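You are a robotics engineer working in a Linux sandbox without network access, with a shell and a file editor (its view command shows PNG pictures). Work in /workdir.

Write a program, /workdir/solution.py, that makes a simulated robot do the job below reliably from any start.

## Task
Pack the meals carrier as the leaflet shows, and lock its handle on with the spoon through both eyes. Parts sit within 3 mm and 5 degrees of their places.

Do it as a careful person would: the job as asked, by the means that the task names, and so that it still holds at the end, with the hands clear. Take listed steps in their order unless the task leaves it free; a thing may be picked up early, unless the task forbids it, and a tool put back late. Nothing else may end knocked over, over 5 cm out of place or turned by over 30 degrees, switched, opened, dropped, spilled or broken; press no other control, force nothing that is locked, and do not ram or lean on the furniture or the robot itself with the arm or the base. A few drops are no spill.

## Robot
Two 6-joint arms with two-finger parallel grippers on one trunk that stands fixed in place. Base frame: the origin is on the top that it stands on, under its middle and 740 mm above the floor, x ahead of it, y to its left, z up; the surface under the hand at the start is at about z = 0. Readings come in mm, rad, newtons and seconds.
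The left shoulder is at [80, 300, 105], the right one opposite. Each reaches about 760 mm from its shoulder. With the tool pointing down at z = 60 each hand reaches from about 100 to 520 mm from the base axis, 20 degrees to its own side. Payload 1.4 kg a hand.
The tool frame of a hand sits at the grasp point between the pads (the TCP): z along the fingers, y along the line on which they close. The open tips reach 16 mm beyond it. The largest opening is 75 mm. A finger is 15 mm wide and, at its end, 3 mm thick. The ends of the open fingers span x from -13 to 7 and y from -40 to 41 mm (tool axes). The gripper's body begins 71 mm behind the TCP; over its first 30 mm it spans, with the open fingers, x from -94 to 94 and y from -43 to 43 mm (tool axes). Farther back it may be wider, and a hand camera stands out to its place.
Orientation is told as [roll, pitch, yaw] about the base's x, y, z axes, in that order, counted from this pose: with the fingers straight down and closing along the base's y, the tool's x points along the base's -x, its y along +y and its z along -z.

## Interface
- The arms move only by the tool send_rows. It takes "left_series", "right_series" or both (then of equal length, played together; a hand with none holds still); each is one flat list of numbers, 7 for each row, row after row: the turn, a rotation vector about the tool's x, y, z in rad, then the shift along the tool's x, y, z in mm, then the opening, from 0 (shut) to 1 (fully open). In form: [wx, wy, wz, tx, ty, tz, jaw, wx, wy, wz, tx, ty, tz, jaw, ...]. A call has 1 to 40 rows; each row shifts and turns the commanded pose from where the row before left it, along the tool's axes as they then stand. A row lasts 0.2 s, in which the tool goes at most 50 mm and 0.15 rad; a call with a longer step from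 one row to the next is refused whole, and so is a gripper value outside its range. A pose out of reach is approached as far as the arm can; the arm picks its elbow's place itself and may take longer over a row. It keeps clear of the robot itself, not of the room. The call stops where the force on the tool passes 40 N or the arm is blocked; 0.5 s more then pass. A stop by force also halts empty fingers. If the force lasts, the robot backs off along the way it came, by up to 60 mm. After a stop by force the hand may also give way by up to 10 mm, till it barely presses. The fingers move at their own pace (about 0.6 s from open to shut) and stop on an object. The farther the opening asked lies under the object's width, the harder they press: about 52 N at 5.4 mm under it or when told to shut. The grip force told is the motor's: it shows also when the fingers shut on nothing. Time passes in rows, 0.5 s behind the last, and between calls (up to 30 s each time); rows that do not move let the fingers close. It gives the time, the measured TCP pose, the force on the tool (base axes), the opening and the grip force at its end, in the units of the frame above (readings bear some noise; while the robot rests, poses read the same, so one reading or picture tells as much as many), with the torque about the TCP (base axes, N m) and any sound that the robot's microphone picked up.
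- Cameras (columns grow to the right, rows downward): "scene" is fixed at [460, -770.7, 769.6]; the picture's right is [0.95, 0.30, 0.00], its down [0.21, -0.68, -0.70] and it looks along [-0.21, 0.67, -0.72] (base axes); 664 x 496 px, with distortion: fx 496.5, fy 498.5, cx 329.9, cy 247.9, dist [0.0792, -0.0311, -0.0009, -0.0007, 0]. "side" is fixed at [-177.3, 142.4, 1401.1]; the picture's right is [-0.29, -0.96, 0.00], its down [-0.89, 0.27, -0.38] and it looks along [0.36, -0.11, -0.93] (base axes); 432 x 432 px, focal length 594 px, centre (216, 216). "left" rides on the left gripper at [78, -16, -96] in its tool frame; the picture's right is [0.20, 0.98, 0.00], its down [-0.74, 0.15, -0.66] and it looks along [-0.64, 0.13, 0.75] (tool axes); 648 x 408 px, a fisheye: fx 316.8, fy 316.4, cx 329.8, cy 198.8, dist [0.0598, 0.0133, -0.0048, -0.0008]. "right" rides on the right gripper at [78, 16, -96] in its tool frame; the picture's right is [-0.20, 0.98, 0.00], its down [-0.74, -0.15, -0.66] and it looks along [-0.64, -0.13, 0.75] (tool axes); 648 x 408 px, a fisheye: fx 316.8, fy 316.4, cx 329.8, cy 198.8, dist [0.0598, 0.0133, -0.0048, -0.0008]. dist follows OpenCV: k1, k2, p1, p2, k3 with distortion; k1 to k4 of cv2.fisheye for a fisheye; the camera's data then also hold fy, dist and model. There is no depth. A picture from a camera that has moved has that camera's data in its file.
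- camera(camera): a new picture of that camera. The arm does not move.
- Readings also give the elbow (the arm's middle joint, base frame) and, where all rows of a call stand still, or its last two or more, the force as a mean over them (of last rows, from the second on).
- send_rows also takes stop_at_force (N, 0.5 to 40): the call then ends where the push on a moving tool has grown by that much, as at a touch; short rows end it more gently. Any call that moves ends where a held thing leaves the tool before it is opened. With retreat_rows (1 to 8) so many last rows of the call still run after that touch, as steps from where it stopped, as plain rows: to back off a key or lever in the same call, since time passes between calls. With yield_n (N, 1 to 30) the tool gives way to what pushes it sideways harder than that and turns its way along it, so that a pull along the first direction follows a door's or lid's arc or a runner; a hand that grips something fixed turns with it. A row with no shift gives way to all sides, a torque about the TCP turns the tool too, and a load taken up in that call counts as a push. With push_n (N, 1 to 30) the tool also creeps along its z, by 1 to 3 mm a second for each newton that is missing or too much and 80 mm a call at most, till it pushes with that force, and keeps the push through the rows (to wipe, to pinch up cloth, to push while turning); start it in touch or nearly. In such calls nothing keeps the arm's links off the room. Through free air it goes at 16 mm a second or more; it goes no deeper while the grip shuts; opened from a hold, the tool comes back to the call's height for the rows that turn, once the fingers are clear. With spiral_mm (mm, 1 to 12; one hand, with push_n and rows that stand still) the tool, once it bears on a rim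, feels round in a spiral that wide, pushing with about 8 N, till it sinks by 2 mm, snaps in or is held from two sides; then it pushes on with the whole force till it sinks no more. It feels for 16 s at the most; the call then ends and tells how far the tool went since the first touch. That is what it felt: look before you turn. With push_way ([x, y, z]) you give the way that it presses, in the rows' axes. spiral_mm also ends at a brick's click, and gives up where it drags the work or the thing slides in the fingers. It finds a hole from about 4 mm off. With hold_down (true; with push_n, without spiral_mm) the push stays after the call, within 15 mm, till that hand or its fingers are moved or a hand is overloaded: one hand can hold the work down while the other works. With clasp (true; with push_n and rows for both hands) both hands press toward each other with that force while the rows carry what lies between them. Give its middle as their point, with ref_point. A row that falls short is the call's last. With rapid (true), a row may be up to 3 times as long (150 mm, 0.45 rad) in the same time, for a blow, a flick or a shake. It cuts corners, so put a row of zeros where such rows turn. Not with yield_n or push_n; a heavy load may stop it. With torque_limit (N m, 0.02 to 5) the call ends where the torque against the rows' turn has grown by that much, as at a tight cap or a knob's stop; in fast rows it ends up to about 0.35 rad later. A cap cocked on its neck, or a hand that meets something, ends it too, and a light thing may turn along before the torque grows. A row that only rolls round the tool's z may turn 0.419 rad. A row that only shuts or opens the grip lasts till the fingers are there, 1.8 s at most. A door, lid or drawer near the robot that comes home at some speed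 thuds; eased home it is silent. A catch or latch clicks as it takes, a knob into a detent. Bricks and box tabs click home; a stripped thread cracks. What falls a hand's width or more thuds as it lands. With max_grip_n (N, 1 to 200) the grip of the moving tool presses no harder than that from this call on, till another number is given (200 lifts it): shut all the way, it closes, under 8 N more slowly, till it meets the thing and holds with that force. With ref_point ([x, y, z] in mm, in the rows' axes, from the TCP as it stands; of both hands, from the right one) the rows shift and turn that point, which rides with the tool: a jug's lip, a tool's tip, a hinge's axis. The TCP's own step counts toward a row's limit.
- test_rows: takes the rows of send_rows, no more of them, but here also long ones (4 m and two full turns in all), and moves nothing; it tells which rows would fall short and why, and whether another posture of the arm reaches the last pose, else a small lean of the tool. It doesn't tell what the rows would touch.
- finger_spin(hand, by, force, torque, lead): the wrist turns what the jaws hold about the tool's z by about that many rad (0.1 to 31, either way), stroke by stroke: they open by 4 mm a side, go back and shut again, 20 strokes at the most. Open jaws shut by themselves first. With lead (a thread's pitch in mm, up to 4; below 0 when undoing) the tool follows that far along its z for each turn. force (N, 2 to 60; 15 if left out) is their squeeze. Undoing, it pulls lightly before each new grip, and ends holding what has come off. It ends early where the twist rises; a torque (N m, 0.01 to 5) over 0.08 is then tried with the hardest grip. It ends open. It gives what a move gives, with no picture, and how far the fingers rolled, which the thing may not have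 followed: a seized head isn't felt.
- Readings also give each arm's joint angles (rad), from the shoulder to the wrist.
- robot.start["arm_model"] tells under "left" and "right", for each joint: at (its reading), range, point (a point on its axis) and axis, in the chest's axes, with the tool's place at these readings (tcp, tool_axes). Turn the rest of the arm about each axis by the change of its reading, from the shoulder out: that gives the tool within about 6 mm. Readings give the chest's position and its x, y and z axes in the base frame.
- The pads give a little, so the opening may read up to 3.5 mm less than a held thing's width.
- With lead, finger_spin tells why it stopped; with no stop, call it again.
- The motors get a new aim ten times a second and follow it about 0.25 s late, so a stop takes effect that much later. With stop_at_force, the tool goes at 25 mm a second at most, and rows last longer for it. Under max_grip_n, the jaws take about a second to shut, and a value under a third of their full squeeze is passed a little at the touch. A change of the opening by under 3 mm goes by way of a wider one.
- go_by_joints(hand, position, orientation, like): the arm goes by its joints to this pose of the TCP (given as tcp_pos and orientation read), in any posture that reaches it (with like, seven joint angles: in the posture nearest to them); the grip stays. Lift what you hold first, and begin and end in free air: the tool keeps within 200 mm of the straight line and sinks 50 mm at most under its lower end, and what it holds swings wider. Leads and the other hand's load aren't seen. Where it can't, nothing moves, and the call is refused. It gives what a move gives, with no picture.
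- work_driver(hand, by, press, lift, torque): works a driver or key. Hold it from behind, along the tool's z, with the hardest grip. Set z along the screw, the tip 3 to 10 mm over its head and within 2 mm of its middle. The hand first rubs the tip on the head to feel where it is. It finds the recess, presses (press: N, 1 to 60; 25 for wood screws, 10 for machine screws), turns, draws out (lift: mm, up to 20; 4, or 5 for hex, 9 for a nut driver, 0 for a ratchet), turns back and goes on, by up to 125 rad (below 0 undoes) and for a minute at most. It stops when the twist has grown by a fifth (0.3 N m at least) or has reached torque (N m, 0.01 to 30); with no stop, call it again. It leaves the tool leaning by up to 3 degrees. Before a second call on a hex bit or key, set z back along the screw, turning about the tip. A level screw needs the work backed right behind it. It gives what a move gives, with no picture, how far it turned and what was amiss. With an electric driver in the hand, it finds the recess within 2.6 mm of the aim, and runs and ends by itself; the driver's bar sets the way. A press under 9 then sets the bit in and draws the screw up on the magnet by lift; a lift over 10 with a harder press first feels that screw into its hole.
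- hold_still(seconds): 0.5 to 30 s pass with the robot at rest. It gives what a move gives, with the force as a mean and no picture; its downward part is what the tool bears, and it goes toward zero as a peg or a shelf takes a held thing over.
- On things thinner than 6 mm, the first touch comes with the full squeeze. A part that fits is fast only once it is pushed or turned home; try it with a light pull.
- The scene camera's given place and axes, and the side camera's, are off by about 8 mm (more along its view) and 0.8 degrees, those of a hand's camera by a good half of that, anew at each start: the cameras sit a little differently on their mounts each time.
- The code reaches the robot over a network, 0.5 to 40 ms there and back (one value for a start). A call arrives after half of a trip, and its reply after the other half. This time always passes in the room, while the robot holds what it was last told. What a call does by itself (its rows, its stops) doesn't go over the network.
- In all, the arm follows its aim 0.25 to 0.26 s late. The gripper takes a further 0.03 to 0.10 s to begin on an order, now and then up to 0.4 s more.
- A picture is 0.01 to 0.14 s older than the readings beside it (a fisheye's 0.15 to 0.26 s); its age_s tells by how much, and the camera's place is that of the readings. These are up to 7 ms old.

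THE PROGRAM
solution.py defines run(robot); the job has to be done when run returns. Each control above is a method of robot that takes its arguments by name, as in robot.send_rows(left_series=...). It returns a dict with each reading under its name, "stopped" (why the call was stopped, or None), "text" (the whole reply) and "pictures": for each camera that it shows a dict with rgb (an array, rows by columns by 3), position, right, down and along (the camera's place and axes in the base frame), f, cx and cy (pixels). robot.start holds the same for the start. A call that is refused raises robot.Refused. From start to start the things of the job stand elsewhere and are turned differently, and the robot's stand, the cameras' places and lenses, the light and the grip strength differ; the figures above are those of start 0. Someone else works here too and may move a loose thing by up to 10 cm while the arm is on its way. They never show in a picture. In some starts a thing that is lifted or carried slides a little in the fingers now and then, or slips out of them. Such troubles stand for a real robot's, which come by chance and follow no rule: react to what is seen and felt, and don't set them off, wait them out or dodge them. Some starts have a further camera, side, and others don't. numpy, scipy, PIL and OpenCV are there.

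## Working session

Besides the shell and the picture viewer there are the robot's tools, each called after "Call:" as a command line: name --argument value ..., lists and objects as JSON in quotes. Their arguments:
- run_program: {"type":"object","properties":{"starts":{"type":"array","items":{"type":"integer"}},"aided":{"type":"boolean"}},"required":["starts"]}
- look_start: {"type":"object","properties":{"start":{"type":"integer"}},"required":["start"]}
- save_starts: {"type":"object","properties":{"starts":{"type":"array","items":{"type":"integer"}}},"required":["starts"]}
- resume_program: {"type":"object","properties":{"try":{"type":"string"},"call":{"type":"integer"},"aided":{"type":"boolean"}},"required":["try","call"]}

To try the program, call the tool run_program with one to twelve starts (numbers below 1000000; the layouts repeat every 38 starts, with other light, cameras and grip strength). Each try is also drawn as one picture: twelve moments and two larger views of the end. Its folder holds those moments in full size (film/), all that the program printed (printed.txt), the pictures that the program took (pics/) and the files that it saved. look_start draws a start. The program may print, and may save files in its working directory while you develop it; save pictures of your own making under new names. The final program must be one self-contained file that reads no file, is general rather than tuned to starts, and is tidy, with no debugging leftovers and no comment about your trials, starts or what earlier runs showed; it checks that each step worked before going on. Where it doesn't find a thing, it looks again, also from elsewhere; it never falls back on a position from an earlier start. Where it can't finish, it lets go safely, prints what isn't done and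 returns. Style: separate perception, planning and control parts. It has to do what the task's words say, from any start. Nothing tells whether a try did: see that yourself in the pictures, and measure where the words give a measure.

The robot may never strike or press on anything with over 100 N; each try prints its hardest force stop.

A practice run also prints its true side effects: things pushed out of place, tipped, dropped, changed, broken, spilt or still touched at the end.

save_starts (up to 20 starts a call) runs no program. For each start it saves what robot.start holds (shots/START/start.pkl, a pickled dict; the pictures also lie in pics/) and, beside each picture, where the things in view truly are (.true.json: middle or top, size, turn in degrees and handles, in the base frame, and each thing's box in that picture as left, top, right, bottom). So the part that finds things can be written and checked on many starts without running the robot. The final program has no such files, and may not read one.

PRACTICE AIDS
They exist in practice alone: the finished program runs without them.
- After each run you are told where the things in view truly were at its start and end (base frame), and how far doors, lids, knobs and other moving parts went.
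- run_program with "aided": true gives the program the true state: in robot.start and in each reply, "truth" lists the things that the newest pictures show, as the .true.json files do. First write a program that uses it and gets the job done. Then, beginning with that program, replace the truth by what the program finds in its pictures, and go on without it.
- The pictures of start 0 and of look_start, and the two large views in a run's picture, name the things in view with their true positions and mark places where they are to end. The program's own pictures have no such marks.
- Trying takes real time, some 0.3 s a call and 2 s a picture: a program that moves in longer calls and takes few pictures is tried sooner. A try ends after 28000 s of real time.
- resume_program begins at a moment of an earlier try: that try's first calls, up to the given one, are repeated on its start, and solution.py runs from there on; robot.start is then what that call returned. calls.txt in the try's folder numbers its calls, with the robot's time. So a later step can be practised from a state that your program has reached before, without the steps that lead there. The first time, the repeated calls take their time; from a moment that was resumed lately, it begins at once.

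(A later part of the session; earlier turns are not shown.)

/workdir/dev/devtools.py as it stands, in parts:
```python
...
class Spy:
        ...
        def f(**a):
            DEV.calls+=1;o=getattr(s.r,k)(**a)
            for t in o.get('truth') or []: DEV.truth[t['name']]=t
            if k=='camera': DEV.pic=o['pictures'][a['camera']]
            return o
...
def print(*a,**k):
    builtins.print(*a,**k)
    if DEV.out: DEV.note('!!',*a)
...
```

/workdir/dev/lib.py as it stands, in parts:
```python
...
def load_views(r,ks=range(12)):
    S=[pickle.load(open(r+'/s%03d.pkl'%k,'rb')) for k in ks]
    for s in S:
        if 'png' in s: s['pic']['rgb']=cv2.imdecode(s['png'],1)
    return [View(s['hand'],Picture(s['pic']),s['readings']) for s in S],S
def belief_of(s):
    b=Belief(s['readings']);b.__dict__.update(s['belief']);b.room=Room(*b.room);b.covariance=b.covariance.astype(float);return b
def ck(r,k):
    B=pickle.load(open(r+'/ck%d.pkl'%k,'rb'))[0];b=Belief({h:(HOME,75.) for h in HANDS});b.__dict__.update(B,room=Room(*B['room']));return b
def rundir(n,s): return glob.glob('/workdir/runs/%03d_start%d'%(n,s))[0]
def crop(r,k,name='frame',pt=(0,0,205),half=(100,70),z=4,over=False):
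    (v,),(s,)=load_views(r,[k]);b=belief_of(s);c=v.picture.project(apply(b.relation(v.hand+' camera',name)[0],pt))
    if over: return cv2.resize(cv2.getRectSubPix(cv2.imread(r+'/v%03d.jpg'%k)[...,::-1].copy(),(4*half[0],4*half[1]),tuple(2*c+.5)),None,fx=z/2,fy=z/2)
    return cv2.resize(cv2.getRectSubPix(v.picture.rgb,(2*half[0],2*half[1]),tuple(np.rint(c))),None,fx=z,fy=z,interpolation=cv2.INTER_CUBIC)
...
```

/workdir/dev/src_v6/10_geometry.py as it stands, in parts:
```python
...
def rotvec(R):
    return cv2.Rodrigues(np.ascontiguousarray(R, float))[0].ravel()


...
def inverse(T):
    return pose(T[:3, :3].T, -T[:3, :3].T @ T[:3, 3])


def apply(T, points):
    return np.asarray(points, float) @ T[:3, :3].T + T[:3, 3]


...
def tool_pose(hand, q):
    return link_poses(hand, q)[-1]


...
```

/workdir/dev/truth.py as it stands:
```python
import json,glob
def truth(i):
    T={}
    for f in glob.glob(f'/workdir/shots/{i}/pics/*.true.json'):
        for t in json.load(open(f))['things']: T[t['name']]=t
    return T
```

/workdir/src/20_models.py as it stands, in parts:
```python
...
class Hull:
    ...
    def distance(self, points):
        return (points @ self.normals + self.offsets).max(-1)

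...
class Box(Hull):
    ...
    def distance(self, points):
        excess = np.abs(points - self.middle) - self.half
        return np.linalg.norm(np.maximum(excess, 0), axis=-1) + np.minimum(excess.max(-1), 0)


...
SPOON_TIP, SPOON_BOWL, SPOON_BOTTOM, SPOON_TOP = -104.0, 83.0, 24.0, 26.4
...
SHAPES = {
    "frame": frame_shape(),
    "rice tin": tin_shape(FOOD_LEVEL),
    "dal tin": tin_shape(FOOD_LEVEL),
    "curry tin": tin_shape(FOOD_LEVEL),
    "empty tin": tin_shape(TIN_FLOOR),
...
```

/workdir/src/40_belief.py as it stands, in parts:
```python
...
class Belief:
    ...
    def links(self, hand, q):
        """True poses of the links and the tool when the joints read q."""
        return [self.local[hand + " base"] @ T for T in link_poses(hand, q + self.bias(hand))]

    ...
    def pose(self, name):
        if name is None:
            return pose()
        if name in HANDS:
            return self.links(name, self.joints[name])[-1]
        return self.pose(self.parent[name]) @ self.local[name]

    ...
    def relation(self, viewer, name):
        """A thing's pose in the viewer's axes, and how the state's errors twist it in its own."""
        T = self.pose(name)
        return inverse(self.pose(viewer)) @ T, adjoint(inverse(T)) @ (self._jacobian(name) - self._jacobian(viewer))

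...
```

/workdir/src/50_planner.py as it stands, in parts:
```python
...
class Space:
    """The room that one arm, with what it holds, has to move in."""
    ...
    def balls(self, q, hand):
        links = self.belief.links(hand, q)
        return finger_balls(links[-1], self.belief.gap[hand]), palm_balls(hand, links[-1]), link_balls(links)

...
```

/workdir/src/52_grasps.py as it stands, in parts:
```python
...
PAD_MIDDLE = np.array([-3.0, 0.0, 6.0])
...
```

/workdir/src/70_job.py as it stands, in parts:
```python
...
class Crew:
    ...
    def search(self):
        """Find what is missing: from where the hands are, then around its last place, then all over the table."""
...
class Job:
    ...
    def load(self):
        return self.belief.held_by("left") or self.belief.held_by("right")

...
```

```bash
cd /workdir && export OMP_NUM_THREADS=1 OPENBLAS_NUM_THREADS=1; cat > dev/release.py <<'E'
exec(open('/workdir/dev/lib.py').read())
import re
for n in sys.argv[1:]:
  for r in sorted(glob.glob('/workdir/runs/%03d_*'%int(n))):
    L=open(r+'/trace.txt').read().splitlines()
    idx=[i for i,l in enumerate(L) if 'SEATED spoon' in l]
    if not idx: continue
    i=idx[0];h=[l for l in L[:i] if ' held ' in l][-1];th=float(h.split()[0])
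    hp=np.array(re.search(r'held \[([^|]*)\|',h)[1].split(),float);ep=np.array(re.search(r'\[([^|]*)\|',L[i])[1].split(),float)
    tr=re.search(r'true \[([^\]]*)\]',L[i]);tr=np.array(tr[1].split(),float)
    log=pickle.load(open(r+'/log.pkl','rb'))[0]
    held=[e for e in log if e[6]=='spoon' and e[0]<th+3];hand=held[-1][1]
    ev=[e for e in log if e[1]==hand];k=[j for j,e in enumerate(ev) if e is held[-1]][0]
    b=ck(r,max(int(f.split('ck')[-1][:-4]) for f in glob.glob(r+'/ck*.pkl')));F=b.pose('frame');s=np.sign(hp[0])
    P=np.array([apply(inverse(F)@b.links(hand,e[3])[-1],PAD_MIDDLE) for e in ev[k-1:k+3]])
    lean=np.degrees(np.arccos(-b.links(hand,ev[k][3])[-1][2,2]))
    print(r[-12:],hand[0],'held %.1f end %.1f true %.1f'%(abs(hp[0]),abs(ep[0]),abs(tr[0])),'pad-bowl %.1f z %.1f'%(s*P[0,0]-abs(hp[0])-83,P[0,2]-205),'lean %.0f gap %.1f'%(lean,ev[k][5]),'moves',*[((P[j+1]-P[j])*(s,1,1)).round(1) for j in range(2)])
E
python dev/release.py 22 23 24
```

```text
023_start116 r held 18.9 end 18.4 true 18.4 pad-bowl 0.6 z -0.7 lean 33 gap 27.3 moves [-1.1 -0.4  0.1] [0.  0.1 0.1]
023_start124 r held 18.2 end 19.1 true 19.3 pad-bowl 1.8 z 0.8 lean 21 gap 27.2 moves [ 0.8  0.1 -0.9] [-0.6  0.5 -0.6]
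023_start126 r held 18.7 end 19.3 true 19.2 pad-bowl 0.1 z -1.2 lean 14 gap 26.9 moves [-0.3 -0.1  0.2] [ 0.4  0.1 -0.1]
023_start127 r held 19.7 end 19.0 true 18.4 pad-bowl -1.3 z -0.7 lean 30 gap 26.8 moves [-0.9 -0.7  0.6] [-0.2  0.5  0.4]
023_start128 r held 19.3 end 16.5 true 17.1 pad-bowl -1.1 z 3.0 lean 32 gap 26.7 moves [-0.1 -0.2  0.2] [ 0.1  0.1 -0.1]
023_start133 r held 18.4 end 18.0 true 18.0 pad-bowl 1.4 z 0.1 lean 34 gap 27.2 moves [-1.2  0.   0.1] [-0.4 -0.1  0.6]
023_start136 r held 19.0 end 19.1 true 19.0 pad-bowl 1.4 z 0.4 lean 21 gap 26.8 moves [-0.2 -0.   0. ] [ 0.1 -0.3 -0.1]
023_start137 r held 19.7 end 19.1 true 19.2 pad-bowl 7.3 z -0.2 lean 21 gap 27.1 moves [-6.9 -0.6  1.7] [ 0.1 -0.1 -1.4]
023_start138 r held 18.5 end 18.5 true 18.4 pad-bowl 0.5 z 1.2 lean 22 gap 26.9 moves [-0.2 -0.5 -1.2] [-0.8 -0.1  0. ]
023_start139 r held 18.9 end 15.5 true 15.7 pad-bowl -1.5 z 1.7 lean 32 gap 27.2 moves [-0.2  0.3  0.3] [ 0.  -0.6 -0. ]
023_start148 r held 19.2 end 19.4 true 19.6 pad-bowl 0.7 z -0.9 lean 21 gap 27.1 moves [-0.2 -0.4  0.3] [-0.1  0.7 -0. ]
024_start107 r held 19.7 end 18.6 true 18.9 pad-bowl -0.7 z 6.3 lean 46 gap 26.5 moves [-0.5  0.4  0.5] [-0.4 -0.4  0.1]
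024_start132 r held 19.4 end 18.3 true 18.4 pad-bowl -0.0 z 0.8 lean 31 gap 27.0 moves [-1.1  0.2 -0.2] [-0.1  0.  -0. ]
024_start133 r held 19.0 end 16.0 true 16.0 pad-bowl 0.7 z 3.3 lean 31 gap 27.2 moves [-0.7 -1.   0.4] [-1.8  1.1 -1. ]
/024_start64 r held 19.2 end 18.7 true 19.2 pad-bowl -1.9 z 4.0 lean 43 gap 26.8 moves [-0.3  0.1 -0.2] [ 0.1 -0.2  0.1]
/024_start65 r held 18.4 end 18.1 true 17.9 pad-bowl 0.8 z -0.1 lean 30 gap 26.9 moves [-0.9 -0.1  0.5] [ 0.1 -0.1 -0.2]
/024_start66 r held 20.7 end 19.0 true 20.0 pad-bowl 0.4 z 4.0 lean 32 gap 26.6 moves [-1.2 -0.4  0. ] [-0.4 -0.   0.4]
/024_start67 r held 18.9 end 19.7 true 19.8 pad-bowl 1.4 z 3.2 lean 29 gap 27.2 moves [ 0.7  0.3 -0.7] [-1.   0.3  0. ]
/024_start68 r held 18.4 end 17.0 true 17.2 pad-bowl 0.1 z 3.3 lean 31 gap 26.7 moves [-0.1 -0.8 -0.8] [-0.5  0.8  1.1]
/024_start70 r held 18.2 end 17.4 true 17.7 pad-bowl 0.6 z 1.3 lean 33 gap 27.0 moves [-0.7 -0.2  0.8] [0.1 0.2 0.1]
/024_start73 r held 19.6 end 18.8 true 18.0 pad-bowl -1.3 z 0.6 lean 33 gap 26.6 moves [-0.8  0.4  0.3] [-0.2  0.4  0.1]
/024_start74 r held 19.2 end 18.3 true 18.6 pad-bowl -1.9 z -1.0 lean 29 gap 27.0 moves [-0.4  0.5  0.4] [-0.  -0.4 -0. ]
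```

```bash
cd /workdir && t=$(grep "SEATED spoon" runs/023_start139/trace.txt | head -1 | awk '{print $1}'); dev/tr 23 139 $t 9999 0 | tail -30; echo; grep -n "!!" runs/024_start{64,66,67,70}/trace.txt | cut -c1-150
```

```text
 929 SEATED spoon 1.17 [-15.5 -0.1 178.0 | -0.0 0.0 y179.3] true [ 15.7 0.1 201. ] 0 [282.0, 50.0, 110.0] -117.0
 929 !! Setback: the spoon does not sit right
 929 == ck11 call 746
 946 SEATED spoon 0.94 [-16.2 0.3 178.0 | -0.0 0.0 y179.4] true [ 15.7 0.1 201. ] 0 [282.0, 50.0, 110.0] -117.0
 946 ERRAND spoon seat
 964 gate [-0.4 1.1 1.1] 4
 967 right grip 26.9
 979 cost 1.4
1004 gate [ 0.1 -1.7 -2.1] 13
1016 gate [ 0.3 -0.2 -1.9] 8
1028 gate [ 0.8 -0.4 0.6] 7
1048 gate [-0.6 -1.3 -2.5] 17
1061 gate [0.2 0.7 0.7] 4
1073 gate [-0.7 -0.7 -1. ] 5
1081 held [-20.9 0.2 179.1 | 0.4 -0.2 y-179.8]
1107 SEATED spoon 0.23 [-19.5 0.3 178.0 | -0.0 -0.0 y-179.3] true [ 20.1 0.2 201. ] 0 [282.0, 50.0, 110.0] -117.0
1114 !! The carrier is packed and locked.
1114 !! END t=1114 real 1814 cpu 211 pics 220 calls 888

runs/024_start64/trace.txt:615: 536 !! Setback: the cup does not sit right
runs/024_start64/trace.txt:1023: 900 !! The carrier is packed and locked.
runs/024_start64/trace.txt:1024: 900 !! END t=900 real 1557 cpu 174 pics 175 calls 713
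runs/024_start66/trace.txt:648: 516 !! Setback: there is no way for the empty tin as it is held
runs/024_start66/trace.txt:652: 517 !! Setback: there is no way for the empty tin as it is held
runs/024_start66/trace.txt:656: 518 !! Setback: there is no way for the empty tin as it is held
runs/024_start66/trace.txt:1273:1003 !! The carrier is packed and locked.
runs/024_start66/trace.txt:1274:1003 !! END t=1003 real 1739 cpu 189 pics 224 calls 868
runs/024_start67/trace.txt:499: 422 !! Setback: the left hand does not come into line
runs/024_start67/trace.txt:1080: 936 !! The carrier is packed and locked.
runs/024_start67/trace.txt:1081: 936 !! END t=936 real 1724 cpu 198 pics 185 calls 762
runs/024_start70/trace.txt:345: 346 !! REPLY t=345.6 stopped in row 2 (left hand): the held thing left the tool; the commanded pose is now the measure
runs/024_start70/trace.txt:346: 346 !! Setback: the left arm stopped: stopped in row 2 (left hand): the held thing left the tool; the commanded pose i
runs/024_start70/trace.txt:945: 858 !! Setback: the right hand does not come into line
runs/024_start70/trace.txt:1085: 995 !! The carrier is packed and locked.
runs/024_start70/trace.txt:1086: 995 !! END t=995 real 1679 cpu 162 pics 189 calls 771
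```

```bash
cd /workdir && dev/tr 24 64 495 570 1 | grep -v " frame \| lid " | tail -32; echo; dev/tr 24 66 470 560 1 | grep -v " frame \| lid \| rest \| leaflet \| handle \| spoon \| cup " | tail -40
```

```text
 498 #90 r cup n75 sup 0.80 z1.5 d 3.4/1.1 W[379.0 -108.0 80.0 | -0.0 1.0 y-0.6] 
 498 cost 2.5
 510 #91 r empty tin n98 sup 0.60 z1.4 d 0.8/0.2 [-0.6 -0.7 131.4 | -0.0 -0.0 y39.9] 
 510 #92 l empty tin n140 sup 0.86 z1.4 d 0.8/0.1 [-1.0 -0.6 131.3 | -0.0 -0.1 y39.9] 
 510 #91 r cup n72 sup 0.81 z1.7 d 1.2/0.4 [-1.7 1.6 237.0 | 0.2 -0.3 y-89.4] 
 519 #93 r empty tin n81 sup 0.71 z1.2 d 0.4/0.0 [-0.3 -0.7 131.3 | -0.0 -0.1 y39.8] 
 519 #94 l empty tin n112 sup 0.83 z0.7 d 0.3/0.0 [-0.7 -0.6 131.4 | -0.0 -0.1 y39.8] 
 519 #94 l cup n53 sup 0.84 z3.9 d 3.5/0.7 [2.3 0.3 138.2 | -0.8 -0.1 y-90.0] 
 519 gate [ 2.5 0.5 -1.6] 13
 523 #95 r empty tin n81 sup 0.68 z0.6 d 0.2/0.1 [-0.6 -0.5 131.3 | -0.0 -0.0 y39.8] 
 523 #96 l empty tin n112 sup 0.85 z0.4 d 0.1/0.0 [-0.6 -0.6 131.4 | -0.1 -0.1 y39.8] 
 523 #96 l cup n54 sup 0.85 z1.2 d 0.5/0.3 [-0.3 0.1 139.2 | -0.2 -0.1 y-90.0] 
 523 gate [-0.1 0.4 -0.7] 3
 525 #97 r empty tin n71 sup 0.69 z0.9 d 0.2/0.1 [-0.6 -0.7 131.3 | -0.1 -0.1 y39.8] 
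 525 #98 l empty tin n109 sup 0.83 z1.3 d 0.4/0.0 [-0.7 -0.5 131.5 | -0.0 -0.1 y39.8] 
 525 #98 l cup n53 sup 0.83 z1.3 d 0.4/0.2 [0.9 0.5 136.1 | -0.2 -0.1 y-89.9] 
 525 held [0.9 0.3 136.1 | -0.2 -0.1 y-89.9]
 536 #99 r cup n55 sup 0.73 z1.1 d 0.9/2.6 [1.5 0.8 136.6 | -2.7 -1.2 y-89.8] 
 536 #100 l cup n84 sup 0.84 z2.2 d 0.7/2.3 [1.8 0.5 136.2 | -0.5 -0.5 y-89.9] 
 536 #99 r empty tin n97 sup 0.63 z1.3 d 0.8/0.1 [-1.0 -0.6 131.4 | 0.0 -0.1 y39.8] 
 536 #100 l empty tin n147 sup 0.84 z0.9 d 0.4/0.0 [-0.9 -0.7 131.3 | -0.0 -0.1 y39.8] 
 536 SEATED cup 1.04 [2.1 0.9 136.4 | -0.5 -0.6 y-89.9] true [ -2.1 -0.8 150. ] 0 [322.0, 9.0, 110.0] -138.0
 536 !! Setback: the cup does not sit right
 536 == ck6 call 421
 548 #101 l cup n87 sup 0.84 z0.4 d 0.9/0.3 [2.6 1.0 135.8 | -0.2 -0.5 y-89.9] 
 558 #102 r cup n104 sup 0.83 z1.8 d 1.1/0.2 [1.7 0.9 136.1 | -0.2 -0.3 y-90.0] 
 558 SEATED cup 0.98 [1.9 0.9 136.2 | -0.2 -0.3 y-89.9] true [ -2.1 -0.8 150. ] 0 [322.0, 9.0, 110.0] -138.0
 558 ERRAND cup seat
 562 #103 r cup n72 sup 0.75 z1.5 d 2.0/0.2 [1.9 0.8 136.2 | -0.2 -0.4 y-89.9] 

 470 #101 r curry tin n118 sup 0.81 z0.7 d 0.3/0.0 [-0.8 -2.3 89.3 | -0.1 0.4 y-100.0] 
 470 #100 l curry tin n98 sup 0.78 z1.1 d 0.4/0.1 [-0.6 -2.3 89.5 | -0.0 0.5 y-100.0] 
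 470 held [-0.7 -2.3 89.4 | -0.0 0.5 y-100.0]
 474 #103 r dal tin n53 sup 0.86 z0.8 d 0.2/0.1 [-0.5 -1.5 47.1 | 0.1 -0.1 y40.0] 
 474 #103 r curry tin n120 sup 0.78 z0.9 d 0.5/0.1 [-0.7 -1.7 97.6 | 0.0 0.1 y-100.1] 
 474 #102 l curry tin n99 sup 0.76 z0.8 d 0.3/0.0 [-0.7 -1.7 97.8 | 0.0 0.2 y-100.1] 
 474 gate [-0.7 -0.9 0.7] 4
 476 #105 r dal tin n32 sup 0.93 z0.9 d 0.3/0.0 [-0.5 -1.4 47.1 | 0.1 -0.0 y40.0] 
 476 #104 l curry tin n103 sup 0.79 z0.8 d 0.2/0.1 [0.5 -1.8 89.5 | 0.0 0.3 y-99.8] 
 476 #105 r curry tin n117 sup 0.75 z0.7 d 0.2/0.1 [0.6 -1.7 89.5 | -0.1 0.3 y-99.8] 
 476 held [0.5 -1.8 89.5 | -0.1 0.3 y-99.8]
 483 #106 l curry tin n130 sup 0.84 z0.4 d 1.0/0.5 [-0.5 -1.9 89.2 | 0.1 0.1 y-100.0] 
 483 #107 r curry tin n128 sup 0.72 z0.9 d 0.8/0.2 [-0.4 -1.9 89.3 | 0.1 0.2 y-99.9] 
 483 #107 r dal tin n32 sup 0.90 z1.2 d 0.3/0.1 [-0.6 -1.4 47.2 | 0.2 -0.0 y40.0] 
 490 SEATED curry tin 0.61 [0.0 -1.8 89.2 | 0.1 0.1 y-99.9] true [ 0.3 1.4 113. ] 0 [421.0, 129.0, 110.0] -124.0
 490 == ck5 call 396
 490 ERRAND empty tin seat
 498 #108 r empty tin n122 sup 0.89 z1.0 d 1.7/0.3 W[343.0 -331.5 -0.0 | -0.0 0.0 y-0.0] 
 502 #109 r empty tin n151 sup 0.85 z1.7 d 1.1/0.1 W[342.9 -331.8 -0.0 | 0.1 -0.1 y-0.0] 
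 506 #110 r empty tin n58 sup 0.84 z1.3 d 0.7/0.2 W[342.3 -331.6 0.2 | 0.0 -0.1 y0.0] 
 506 gate [ 0.1 0. -1.2] 3
 509 right grip 3.5
 516 #111 r empty tin n53 sup 0.82 z1.1 d 2.7/2.5 W[341.3 -332.7 78.9 | -0.8 1.8 y-1.6] 
 516 cost inf
 516 !! Setback: there is no way for the empty tin as it is held
 516 == ck6 call 420
 517 ERRAND empty tin seat
 517 cost inf
 517 !! Setback: there is no way for the empty tin as it is held
 517 == ck7 call 421
 518 ERRAND empty tin seat
 518 cost inf
 518 !! Setback: there is no way for the empty tin as it is held
 518 == ck8 call 422
 540 ERRAND empty tin [315.0 -279.3 0.0 | 0.0 0.0 y8.5]
 544 #113 r empty tin n149 sup 0.88 z1.3 d 2.7/0.1 W[329.0 -338.1 -0.1 | -0.0 0.0 y8.5] 
 548 #114 r empty tin n143 sup 0.89 z0.8 d 0.6/0.2 W[328.5 -338.8 0.0 | -0.1 0.0 y8.5] 
 552 #115 r empty tin n129 sup 0.90 z0.6 d 0.6/0.0 W[328.4 -339.0 0.1 | -0.0 0.0 y8.5] 
 552 gate [ 0.5 -0.9 -0.9] 5
 554 right grip 2.9
```

```bash
cd /workdir && dev/tr 24 67 300 470 0 | tail -36; echo; dev/tr 24 70 700 900 0 | tail -30
```

```text
 304 gate [-0.3 0.6 1.2] 6
 306 held [0.4 0.3 49.6 | -0.4 -0.1 y10.1]
 310 gate [-1.6 0.9 0.1] 3
 312 held [0.1 0.4 47.9 | -0.4 0.0 y10.0]
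 327 SEATED dal tin 0.16 [-0.2 0.4 47.3 | 0.1 0.1 y10.0] true [ 0. 0. 71.] 0 [293.0, 191.0, 110.0] -124.0
 327 == ck3 call 226
 327 ERRAND curry tin seat
 346 gate [-0.4 -0.6 0.4] 1
 349 left grip 3.1
 356 cost 3.3
 373 gate [-0.3 0.3 -1.9] 8
 380 gate [1. 0.9 1.9] 62
 385 gate [ 2.4 -0.9 4.7] 54
 388 gate [ 2.7 -0.3 4.5] 47
 393 gate [ 3. -2.9 4.5] 58
 397 gate [ 1. -0.7 4.7] 54
 399 BLOCKED
 403 gate [ 1.9 -1.7 3.7] 53
 404 BLOCKED
 408 gate [1.3 1.1 3.2] 41
 410 BLOCKED
 414 gate [1. 1.6 2.6] 26
 415 BLOCKED
 419 gate [-0.3 4.7 2.3] 18
 422 BLOCKED
 422 !! Setback: the left hand does not come into line
 422 == ck4 call 325
 433 ERRAND curry tin seat
 433 cost 1.0
 454 gate [-0.8 1. 0.1] 3
 462 gate [-0.1 0.4 -0.3] 4
 464 held [-0.3 -0.8 89.3 | 0.1 0.0 y-50.1]

 707 gate [-0.2 -0.3 0.3] 4
 731 gate [-0.8 0.4 2.2] 11
 746 gate [ 0.2 0.9 -3.1] 16
 762 gate [0.7 0.1 2.3] 7
 778 gate [0.4 0.4 1.8] 4
 793 gate [ 0. -0.2 -2. ] 9
 809 gate [-0. 0.9 3.3] 12
 824 gate [ 0.8 1.4 -1.9] 10
 826 BLOCKED
 842 gate [-0.2 0. 4.3] 19
 858 gate [ 0.9 0.8 -3.5] 18
 858 !! Setback: the right hand does not come into line
 858 == ck10 call 677
 869 ERRAND spoon seat
 869 cost 0.5
 896 gate [-1. 0.7 -0.2] 6
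```

```bash
cd /workdir && W=130 dev/tr 24 70 715 812 2 | grep -v " lid \| handle \| frame "
```

```text
 715 step r 14 S [0.8 0.6 0. ] miss [ 0.2 -0.9 -0.4] turn 8
 716 step r 14 S [0.8 0.6 0. ] miss [ 0.3 -0.8 -0.6] turn 7
 717 step r 14 S [0.8 0.6 0. ] miss [-0.3 -0.7 -0.8] turn 2
 718 step r 14 S [0.8 0.6 0. ] miss [-0.5 1. -0.1] turn 4
 719 step r 7 S [0.8 0.6 0. ] miss [-1.1 1.4 1.3] turn 6
 720 step r 7 S [0.8 0.6 0. ] miss [ 0.3 -0.6 0.9] turn 2
 720 step r 7 S [0.8 0.6 0. ] miss [0. 0.3 0.8] turn 2
 726 #141 l spoon n68 sup 0.77 z2.2 d 2.4/7.4 [-50.5 -2.9 180.3 | -0.1 7.4 y-180.0] 
 731 #142 r spoon n69 sup 0.62 z1.8 d 1.2/2.6 [-51.0 -1.4 180.2 | 0.0 2.8 y-179.8] 
 731 #143 l spoon n56 sup 0.83 z3.9 d 2.2/2.2 [-50.9 0.7 181.4 | -0.3 -2.0 y-179.7] 
 731 gate [-0.8 0.4 2.2] 11
 732 step r 14 P [-0.8 -0.7 -0.1] miss [-1.2 0.3 -1.3] turn 6
 733 step r 14 P [-0.8 -0.7 -0.1] miss [-0.6 0.5 -1.9] turn 7
 734 step r 7 S [ 0.8 0.6 -0. ] miss [-0.8 -0.4 0.3] turn 4
 735 step r 7 S [ 0.8 0.6 -0. ] miss [-0.4 1.3 -0.7] turn 6
 736 step r 7 S [ 0.8 0.6 -0. ] miss [-0. 0.2 0.7] turn 5
 741 #144 l spoon n73 sup 0.78 z2.2 d 2.1/6.0 [-49.5 -1.2 181.2 | -0.2 5.8 y179.8] 
 746 #146 l spoon n58 sup 0.90 z2.0 d 2.4/3.8 [-50.6 2.8 178.3 | 0.9 -3.7 y179.9] 
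 746 #145 r spoon n66 sup 0.68 z0.7 d 0.3/0.7 [-50.6 1.4 178.2 | 0.8 -0.8 y179.9] 
 746 gate [ 0.2 0.9 -3.1] 16
 748 step r 14 P [-0.7 -0.7 0.2] miss [-0.9 -0.2 -0.6] turn 4
 749 step r 14 P [-0.7 -0.7 0.2] miss [-0.3 0.5 0.4] turn 6
 750 step r 7 S [ 0.8 0.6 -0. ] miss [ 0.9 -0.5 0.9] turn 4
 751 step r 7 S [ 0.8 0.6 -0. ] miss [-1.1 0.3 -1.3] turn 7
 752 step r 7 S [ 0.8 0.6 -0. ] miss [-0.7 0.3 -0.5] turn 4
 757 #147 l spoon n72 sup 0.75 z2.2 d 2.8/8.0 [-50.7 -3.3 180.6 | 0.1 7.8 y179.6] 
 762 #149 l spoon n56 sup 0.92 z1.9 d 1.4/1.8 [-49.6 1.1 181.6 | -0.3 -1.8 y179.9] 
 762 #148 r spoon n69 sup 0.65 z2.2 d 0.6/0.3 [-49.6 0.2 180.8 | -0.1 0.0 y179.9] 
 762 gate [0.7 0.1 2.3] 7
 763 step r 14 P [-0.7 -0.7 0. ] miss [-0.2 -0. -1.4] turn 5
 764 step r 14 P [-0.7 -0.7 0. ] miss [ 0.1 0. -1. ] turn 2
 765 step r 7 S [ 0.8 0.6 -0. ] miss [ 1.3 -0.9 0.7] turn 5
 766 step r 7 S [ 0.8 0.6 -0. ] miss [-0.2 0.4 0.2] turn 4
 767 step r 7 S [ 0.8 0.6 -0. ] miss [-0. -0.3 0.1] turn 4
 772 #150 l spoon n68 sup 0.77 z2.4 d 2.7/7.1 [-49.3 -2.3 181.6 | -0.1 7.1 y179.7] 
 778 #151 r spoon n68 sup 0.59 z0.8 d 0.6/0.5 [-49.8 0.7 179.9 | 0.4 -0.2 y179.9] 
 778 #152 l spoon n56 sup 0.87 z3.2 d 2.1/2.4 [-49.7 1.6 181.6 | -0.1 -2.2 y179.9] 
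 778 gate [0.4 0.4 1.8] 4
 779 step r 14 P [-0.8 -0.7 -0. ] miss [-0.3 0.4 -1.2] turn 3
 780 step r 14 P [-0.8 -0.7 -0. ] miss [ 0.2 0.4 -1.4] turn 5
 781 step r 7 S [ 0.8 0.6 -0. ] miss [ 0.9 -1.1 -1.3] turn 5
 782 step r 7 S [ 0.8 0.6 -0. ] miss [0.1 0.7 0.1] turn 4
 783 step r 7 S [ 0.8 0.6 -0. ] miss [-0.3 0.8 -0.1] turn 3
 788 #153 l spoon n72 sup 0.83 z2.1 d 2.4/6.5 [-49.8 -2.8 181.2 | -0.3 6.6 y179.8] 
 793 #155 l spoon n57 sup 0.92 z2.2 d 2.4/3.6 [-50.5 1.4 178.6 | 0.4 -3.3 y-180.0] 
 793 #154 r spoon n66 sup 0.65 z1.6 d 0.9/1.8 [-50.7 -1.0 178.2 | 0.5 1.9 y179.9] 
 793 gate [ 0. -0.2 -2. ] 9
 794 step r 14 P [-0.7 -0.6 0.2] miss [-0.2 0.6 -0.3] turn 3
 796 step r 14 P [-0.7 -0.6 0.2] miss [-0.7 -0.7 -0.5] turn 5
 796 step r 7 S [ 0.8 0.6 -0. ] miss [-0.7 0.8 2.3] turn 9
 797 step r 7 S [ 0.8 0.6 -0. ] miss [-1.5 0.4 -0.5] turn 5
 798 step r 7 S [ 0.8 0.6 -0. ] miss [ 0.6 -0.4 -0.9] turn 2
 803 #156 l spoon n68 sup 0.78 z2.1 d 3.1/7.7 [-49.4 -2.2 182.2 | -0.4 7.7 y179.7] 
 809 #157 r spoon n65 sup 0.62 z1.4 d 0.9/1.2 [-49.7 0.6 180.2 | 0.0 1.4 y179.7] 
 809 #158 l spoon n56 sup 0.89 z4.1 d 2.4/1.4 [-49.6 1.8 182.4 | -0.5 -1.2 y179.8] 
 809 gate [-0. 0.9 3.3] 12
 810 step r 14 P [-0.8 -0.7 -0. ] miss [ 0.9 -0.5 0.6] turn 6
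 811 step r 14 P [-0.8 -0.7 -0. ] miss [-0.1 -0.2 0.8] turn 8
 812 step r 7 S [ 0.8 0.6 -0. ] miss [-0.5 0.7 0.6] turn 5
```

```bash
cd /workdir && W=130 dev/tr 24 67 370 400 2 | grep -v " dal \| frame "
```

```text
 370 step l 14 S [ 0.8 -0.6 -0. ] miss [0.1 0.4 0.5] turn 3
 371 step l 14 S [ 0.8 -0.6 -0. ] miss [-0.3 1. 0.6] turn 4
 372 step l 7 S [ 0.8 -0.6 0. ] miss [ 0.2 0.4 -0.4] turn 2
 373 step l 7 S [ 0.8 -0.6 0. ] miss [-0. 0.3 1.5] turn 4
 373 #64 l curry tin n127 sup 0.79 z0.5 d 0.1/0.1 [-0.4 36.4 121.1 | 0.1 -0.3 y-110.2] 
 373 #65 r curry tin n61 sup 0.64 z1.0 d 0.3/0.1 [-0.4 36.6 121.2 | 0.2 -0.4 y-110.2] 
 373 gate [-0.3 0.3 -1.9] 8
 374 step l 9 P [ 0.8 -0.6 0. ] miss [ 0.1 1.1 -0.5] turn 2
 375 step l 9 P [ 0.8 -0.6 0. ] miss [-0.2 -0.1 -0.2] turn 2
 376 step l 9 P [ 0.8 -0.6 0. ] miss [ 0.4 -0.1 -0.7] turn 3
 377 step l 9 P [ 0.8 -0.6 0. ] miss [ 0.1 -0.7 -0.1] turn 3
 378 step l 14 S [-0. 0. -1.] miss [ 1.1 -0.5 -3.3] turn 2
 379 step l 7 S [-0. 0. -1.] miss [-0.2 -1.2 -1.5] turn 8
 380 step l 7 S [-0. 0. -1.] miss [-2.8 -1.2 -2.2] turn 12
 380 #67 r curry tin n92 sup 0.77 z0.8 d 0.2/0.2 [0.8 1.1 99.0 | -0.7 0.4 y-106.6] 
 380 #66 l curry tin n127 sup 0.84 z0.8 d 0.2/0.1 [0.9 1.1 98.8 | -0.8 0.3 y-106.6] 
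 380 gate [1. 0.9 1.9] 62
 382 step l 14 P [ 0.2 -0. 1. ] miss [ 1.5 -3.2 4. ] turn 18
 383 step l 14 P [ 0.2 -0. 1. ] miss [ 2.5 -2.8 5.2] turn 23
 384 step l 7 S [-0. 0. -1.] miss [-0.5 -2.1 0.3] turn 14
 385 step l 7 S [-0. 0. -1.] miss [-3.4 -0.7 -4.7] turn 23
 385 #69 r curry tin n89 sup 0.79 z0.4 d 0.1/0.1 [2.2 -0.7 101.8 | -1.0 1.0 y-107.3] 
 385 #68 l curry tin n127 sup 0.84 z0.6 d 0.2/0.0 [2.4 -0.7 101.6 | -1.0 0.9 y-107.3] 
 385 gate [ 2.4 -0.9 4.7] 54
 386 step l 14 P [ 0.1 -0. 1. ] miss [ 2.6 -2.6 7.3] turn 27
 387 step l 7 S [-0. 0. -1.] miss [-0.4 -1.3 1.3] turn 7
 388 step l 7 S [-0. 0. -1.] miss [-4.3 -0.7 -4.7] turn 21
 388 #71 r curry tin n89 sup 0.77 z0.8 d 0.4/0.0 [2.5 -0.2 101.7 | -1.0 0.8 y-107.6] 
 388 #70 l curry tin n127 sup 0.87 z0.8 d 0.2/0.0 [2.6 -0.1 101.4 | -1.0 0.8 y-107.6] 
 388 gate [ 2.7 -0.3 4.5] 47
 390 step l 14 P [ 0.2 -0.1 1. ] miss [-1. -1.9 1.7] turn 7
 391 step l 14 P [ 0.2 -0.1 1. ] miss [ 2.7 -2.2 7.1] turn 25
 392 step l 7 S [-0. -0. -1.] miss [-0.3 -1. 1.2] turn 6
 393 step l 7 S [-0. -0. -1.] miss [-6.8 0.6 -4.6] turn 25
 393 #73 r curry tin n83 sup 0.81 z1.3 d 0.6/0.2 [2.9 -2.9 101.7 | -1.0 1.3 y-107.1] 
 393 #72 l curry tin n126 sup 0.87 z1.4 d 0.4/0.1 [2.9 -2.7 101.4 | -1.0 1.3 y-107.1] 
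 393 gate [ 3. -2.9 4.5] 58
 394 step l 14 P [ 0.2 -0. 1. ] miss [-0.6 -2. 1. ] turn 6
 395 step l 14 P [ 0.2 -0. 1. ] miss [ 3.6 -2.2 7. ] turn 30
 396 step l 7 S [-0. 0. -1.] miss [ 0.3 -1.5 1.6] turn 9
 397 step l 7 S [-0. 0. -1.] miss [-2.7 0.2 -4.5] turn 17
 397 #74 l curry tin n126 sup 0.84 z0.5 d 0.2/0.1 [0.9 -0.5 101.6 | -0.5 1.0 y-107.1] 
 397 #75 r curry tin n80 sup 0.80 z0.7 d 0.1/0.1 [0.9 -0.5 101.7 | -0.5 1.0 y-107.1] 
 397 gate [ 1. -0.7 4.7] 54
 399 step l 9 P [ 0.2 -0. -1. ] miss [-8.9 0.3 -7.7] turn 47
 399 BLOCKED
 400 step l 14 P [ 0.1 -0. 1. ] miss [-3.5 -0.8 0.3] turn 16
```

```bash
cd /workdir && export OMP_NUM_THREADS=1 OPENBLAS_NUM_THREADS=1; W=130 dev/tr 24 67 355 470 1 | grep " frame " | awk 'NR%2==0'; python - <<'E'
exec(open('/workdir/dev/lib.py').read())
r=rundir(24,67)
for k in (65,67,69,71):
    (v,),(s,)=load_views(r,[k]);b=belief_of(s)
    sp=Space(b,'left');q=b.joints['left'];f,p,l=sp.balls(q,'left');F=inverse(b.pose('frame'))
    out=[]
    for nm,B in (('fing',f),('palm',p),('link',l)):
        d=SHAPES['frame'].distance(apply(F,B[:,:3]))-B[:,3];i=d.argmin();out.append((nm,round(d[i],1),apply(inverse(b.pose('left')),B[i,:3]).round()))
    print(k,q,out,'strap tops in tool',apply(inverse(b.pose('left'))@b.pose('frame'),[(58.6,0,221),(-58.6,0,221)]).round().tolist())
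cv2.imwrite('dev/a.png',np.vstack([np.hstack([cv2.resize(cv2.imread(r+'/v%03d.jpg'%k),None,fx=.6,fy=.6) for k in ks]) for ks in((65,67),(64,66))]))
E
```

```text
 365 #63 r frame n170 sup 0.84 z0.6 d 0.5/0.1 W[291.8 190.1 0.1 | -0.0 -0.0 y56.2] 
 373 #65 r frame n157 sup 0.82 z0.4 d 0.2/0.1 W[291.7 190.2 0.0 | 0.0 -0.0 y56.2] 
 380 #67 r frame n150 sup 0.89 z3.4 d 2.0/0.4 W[294.7 190.6 0.0 | 0.1 -0.1 y52.9] 
 385 #69 r frame n154 sup 0.85 z2.4 d 1.3/0.1 W[296.6 190.9 -0.1 | -0.1 -0.0 y50.5] 
 388 #71 r frame n155 sup 0.83 z2.7 d 1.5/0.3 W[298.8 190.1 0.1 | 0.0 -0.1 y48.2] 
 393 #73 r frame n152 sup 0.82 z4.7 d 1.3/0.5 W[301.8 190.1 0.3 | 0.4 -0.2 y45.4] 
 397 #75 r frame n155 sup 0.81 z3.1 d 1.6/0.3 W[304.3 189.9 -0.0 | -0.1 -0.0 y42.5] 
 403 #77 r frame n162 sup 0.79 z4.5 d 1.2/0.5 W[306.9 190.1 0.2 | 0.4 -0.2 y39.8] 
 408 #79 r frame n151 sup 0.85 z3.2 d 2.2/0.2 W[309.2 188.4 0.0 | 0.1 -0.1 y37.7] 
 414 #81 r frame n152 sup 0.79 z3.7 d 2.4/0.1 W[311.7 186.1 0.1 | 0.1 -0.1 y36.6] 
 419 #83 r frame n144 sup 0.84 z1.2 d 1.0/0.1 W[314.2 180.5 -0.0 | -0.0 0.0 y37.0] DIST1.0
 446 #85 r frame n206 sup 0.80 z0.7 d 1.5/0.4 W[313.7 175.7 -0.0 | 0.1 -0.0 y45.4] DIST1.0
 454 #87 r frame n199 sup 0.83 z0.5 d 0.3/0.1 W[314.6 175.2 0.0 | 0.0 -0.0 y45.3] 
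 462 #89 r frame n190 sup 0.86 z0.9 d 0.4/0.1 W[314.7 175.5 0.0 | 0.0 -0.1 y45.2] 
 464 #91 r frame n193 sup 0.86 z1.5 d 0.6/0.1 W[314.7 175.8 -0.0 | 0.0 -0.1 y45.2] 
65 [ 0.22 -0.52  2.06  1.11  1.63  0.14] [('fing', np.float64(18.6), array([-76., -14., -50.])), ('palm', np.float64(49.9), array([-74., -22., -78.])), ('link', np.float64(62.4), array([ -44.,   -0., -106.]))] strap tops in tool [[-83.0, -17.0, -17.0], [-30.0, -118.0, -45.0]]
67 [ 0.28 -0.41  2.09  0.96  1.67  0.2 ] [('fing', np.float64(-5.1), array([-52.,  12., -44.])), ('palm', np.float64(16.1), array([-60.,   7., -78.])), ('link', np.float64(23.3), array([ -44.,    0., -106.]))] strap tops in tool [[-65.0, 0.0, -50.0], [-13.0, -100.0, -81.0]]
69 [ 0.26 -0.4   2.08  0.94  1.63  0.13] [('fing', np.float64(-5.0), array([-52.,  12., -44.])), ('palm', np.float64(18.9), array([-60.,   7., -78.])), ('link', np.float64(25.9), array([ -44.,   -0., -106.]))] strap tops in tool [[-65.0, 0.0, -48.0], [-12.0, -100.0, -78.0]]
71 [ 0.25 -0.38  2.07  0.93  1.6   0.08] [('fing', np.float64(-5.1), array([-52.,  12., -44.])), ('palm', np.float64(18.3), array([-60.,   7., -78.])), ('link', np.float64(24.9), array([ -44.,   -0., -106.]))] strap tops in tool [[-64.0, 0.0, -48.0], [-11.0, -100.0, -79.0]]
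```

```bash
cd /workdir && export OMP_NUM_THREADS=1 OPENBLAS_NUM_THREADS=1; python - <<'E'
exec(open('/workdir/dev/lib.py').read())
r=rundir(24,70)
rows=[]
for k in (143,146,149,152,155,158):
    rows.append(np.hstack([crop(r,k,pt=(0,0,205),half=(130,22),z=3),crop(r,k,pt=(0,0,205),half=(130,22),z=3,over=True)]))
cv2.imwrite('dev/a.png',np.vstack(rows)[...,::-1])
for k in range(141,162):
    (v,),(s,)=load_views(r,[k]);b=belief_of(s)
    G=b.local['spoon'];T=b.relation('frame','spoon')[0];tool=b.relation('frame','right')[0]
    raw=tool_pose('right',b.joints['right'])
    if k==141: G0=G;raw0=raw;tool0=tool
    print(k,v.hand[0],'tip z %.1f bowl z %.1f'%(apply(T,(SPOON_TIP,0,25.2))[2],apply(T,(SPOON_BOWL,0,25.2))[2]),'grip pitch %.1f mrad'%(1e3*rotvec((inverse(G0)@G)[:3,:3])[1]),'raw tip z %.1f raw bowl z %.1f'%tuple(apply(tool0@inverse(raw0)@raw@G0,[(SPOON_TIP,0,25.2),(SPOON_BOWL,0,25.2)])[:,2]),b.joints['right'])
E
```

```text
141 l tip z 204.4 bowl z 204.6 grip pitch 0.0 mrad raw tip z 204.4 raw bowl z 204.6 [ 0.98 -0.17  1.66  1.09  1.69  0.28]
142 r tip z 206.0 bowl z 205.3 grip pitch -0.0 mrad raw tip z 204.9 raw bowl z 204.7 [ 0.98 -0.17  1.66  1.08  1.69  0.28]
143 l tip z 206.0 bowl z 205.3 grip pitch -0.0 mrad raw tip z 204.9 raw bowl z 204.7 [ 0.98 -0.17  1.66  1.08  1.69  0.28]
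144 l tip z 204.9 bowl z 204.8 grip pitch 1.2 mrad raw tip z 203.9 raw bowl z 204.1 [ 0.98 -0.16  1.66  1.08  1.69  0.3 ]
145 r tip z 207.0 bowl z 206.0 grip pitch 1.0 mrad raw tip z 204.0 raw bowl z 204.2 [ 0.98 -0.16  1.65  1.08  1.69  0.3 ]
146 l tip z 207.0 bowl z 206.0 grip pitch 1.0 mrad raw tip z 204.0 raw bowl z 204.2 [ 0.98 -0.16  1.65  1.08  1.69  0.3 ]
147 l tip z 205.7 bowl z 205.7 grip pitch -23.6 mrad raw tip z 209.8 raw bowl z 205.5 [ 0.98 -0.18  1.68  1.06  1.7   0.3 ]
148 r tip z 206.1 bowl z 206.0 grip pitch -23.7 mrad raw tip z 210.4 raw bowl z 205.7 [ 0.98 -0.18  1.68  1.06  1.7   0.3 ]
149 l tip z 206.1 bowl z 206.0 grip pitch -23.7 mrad raw tip z 210.4 raw bowl z 205.7 [ 0.98 -0.18  1.68  1.06  1.7   0.3 ]
150 l tip z 205.0 bowl z 205.6 grip pitch -26.0 mrad raw tip z 209.5 raw bowl z 205.2 [ 0.98 -0.18  1.68  1.06  1.7   0.3 ]
151 r tip z 207.0 bowl z 206.7 grip pitch -25.9 mrad raw tip z 209.7 raw bowl z 205.4 [ 0.98 -0.18  1.68  1.06  1.7   0.3 ]
152 l tip z 207.0 bowl z 206.7 grip pitch -25.9 mrad raw tip z 209.7 raw bowl z 205.4 [ 0.98 -0.18  1.68  1.06  1.7   0.3 ]
153 l tip z 205.2 bowl z 204.7 grip pitch -27.7 mrad raw tip z 209.6 raw bowl z 204.0 [ 0.98 -0.19  1.69  1.05  1.7   0.29]
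154 r tip z 207.2 bowl z 205.9 grip pitch -27.9 mrad raw tip z 209.8 raw bowl z 204.2 [ 0.98 -0.19  1.69  1.05  1.7   0.29]
155 l tip z 207.2 bowl z 205.9 grip pitch -27.9 mrad raw tip z 209.8 raw bowl z 204.2 [ 0.98 -0.19  1.69  1.05  1.7   0.29]
156 l tip z 206.2 bowl z 205.8 grip pitch -47.5 mrad raw tip z 214.6 raw bowl z 205.5 [ 0.99 -0.21  1.71  1.03  1.71  0.3 ]
157 r tip z 208.0 bowl z 206.7 grip pitch -47.6 mrad raw tip z 214.7 raw bowl z 205.6 [ 0.99 -0.21  1.71  1.03  1.71  0.3 ]
158 l tip z 208.0 bowl z 206.7 grip pitch -47.6 mrad raw tip z 214.7 raw bowl z 205.6 [ 0.99 -0.21  1.71  1.03  1.71  0.3 ]
159 l tip z 205.3 bowl z 204.8 grip pitch -47.1 mrad raw tip z 213.1 raw bowl z 204.0 [ 0.98 -0.21  1.72  1.02  1.7   0.28]
160 r tip z 204.9 bowl z 204.7 grip pitch -47.0 mrad raw tip z 213.3 raw bowl z 204.2 [ 0.98 -0.21  1.71  1.02  1.7   0.29]
161 l tip z 204.9 bowl z 204.7 grip pitch -47.0 mrad raw tip z 213.3 raw bowl z 204.2 [ 0.98 -0.21  1.71  1.02  1.7   0.29]
```

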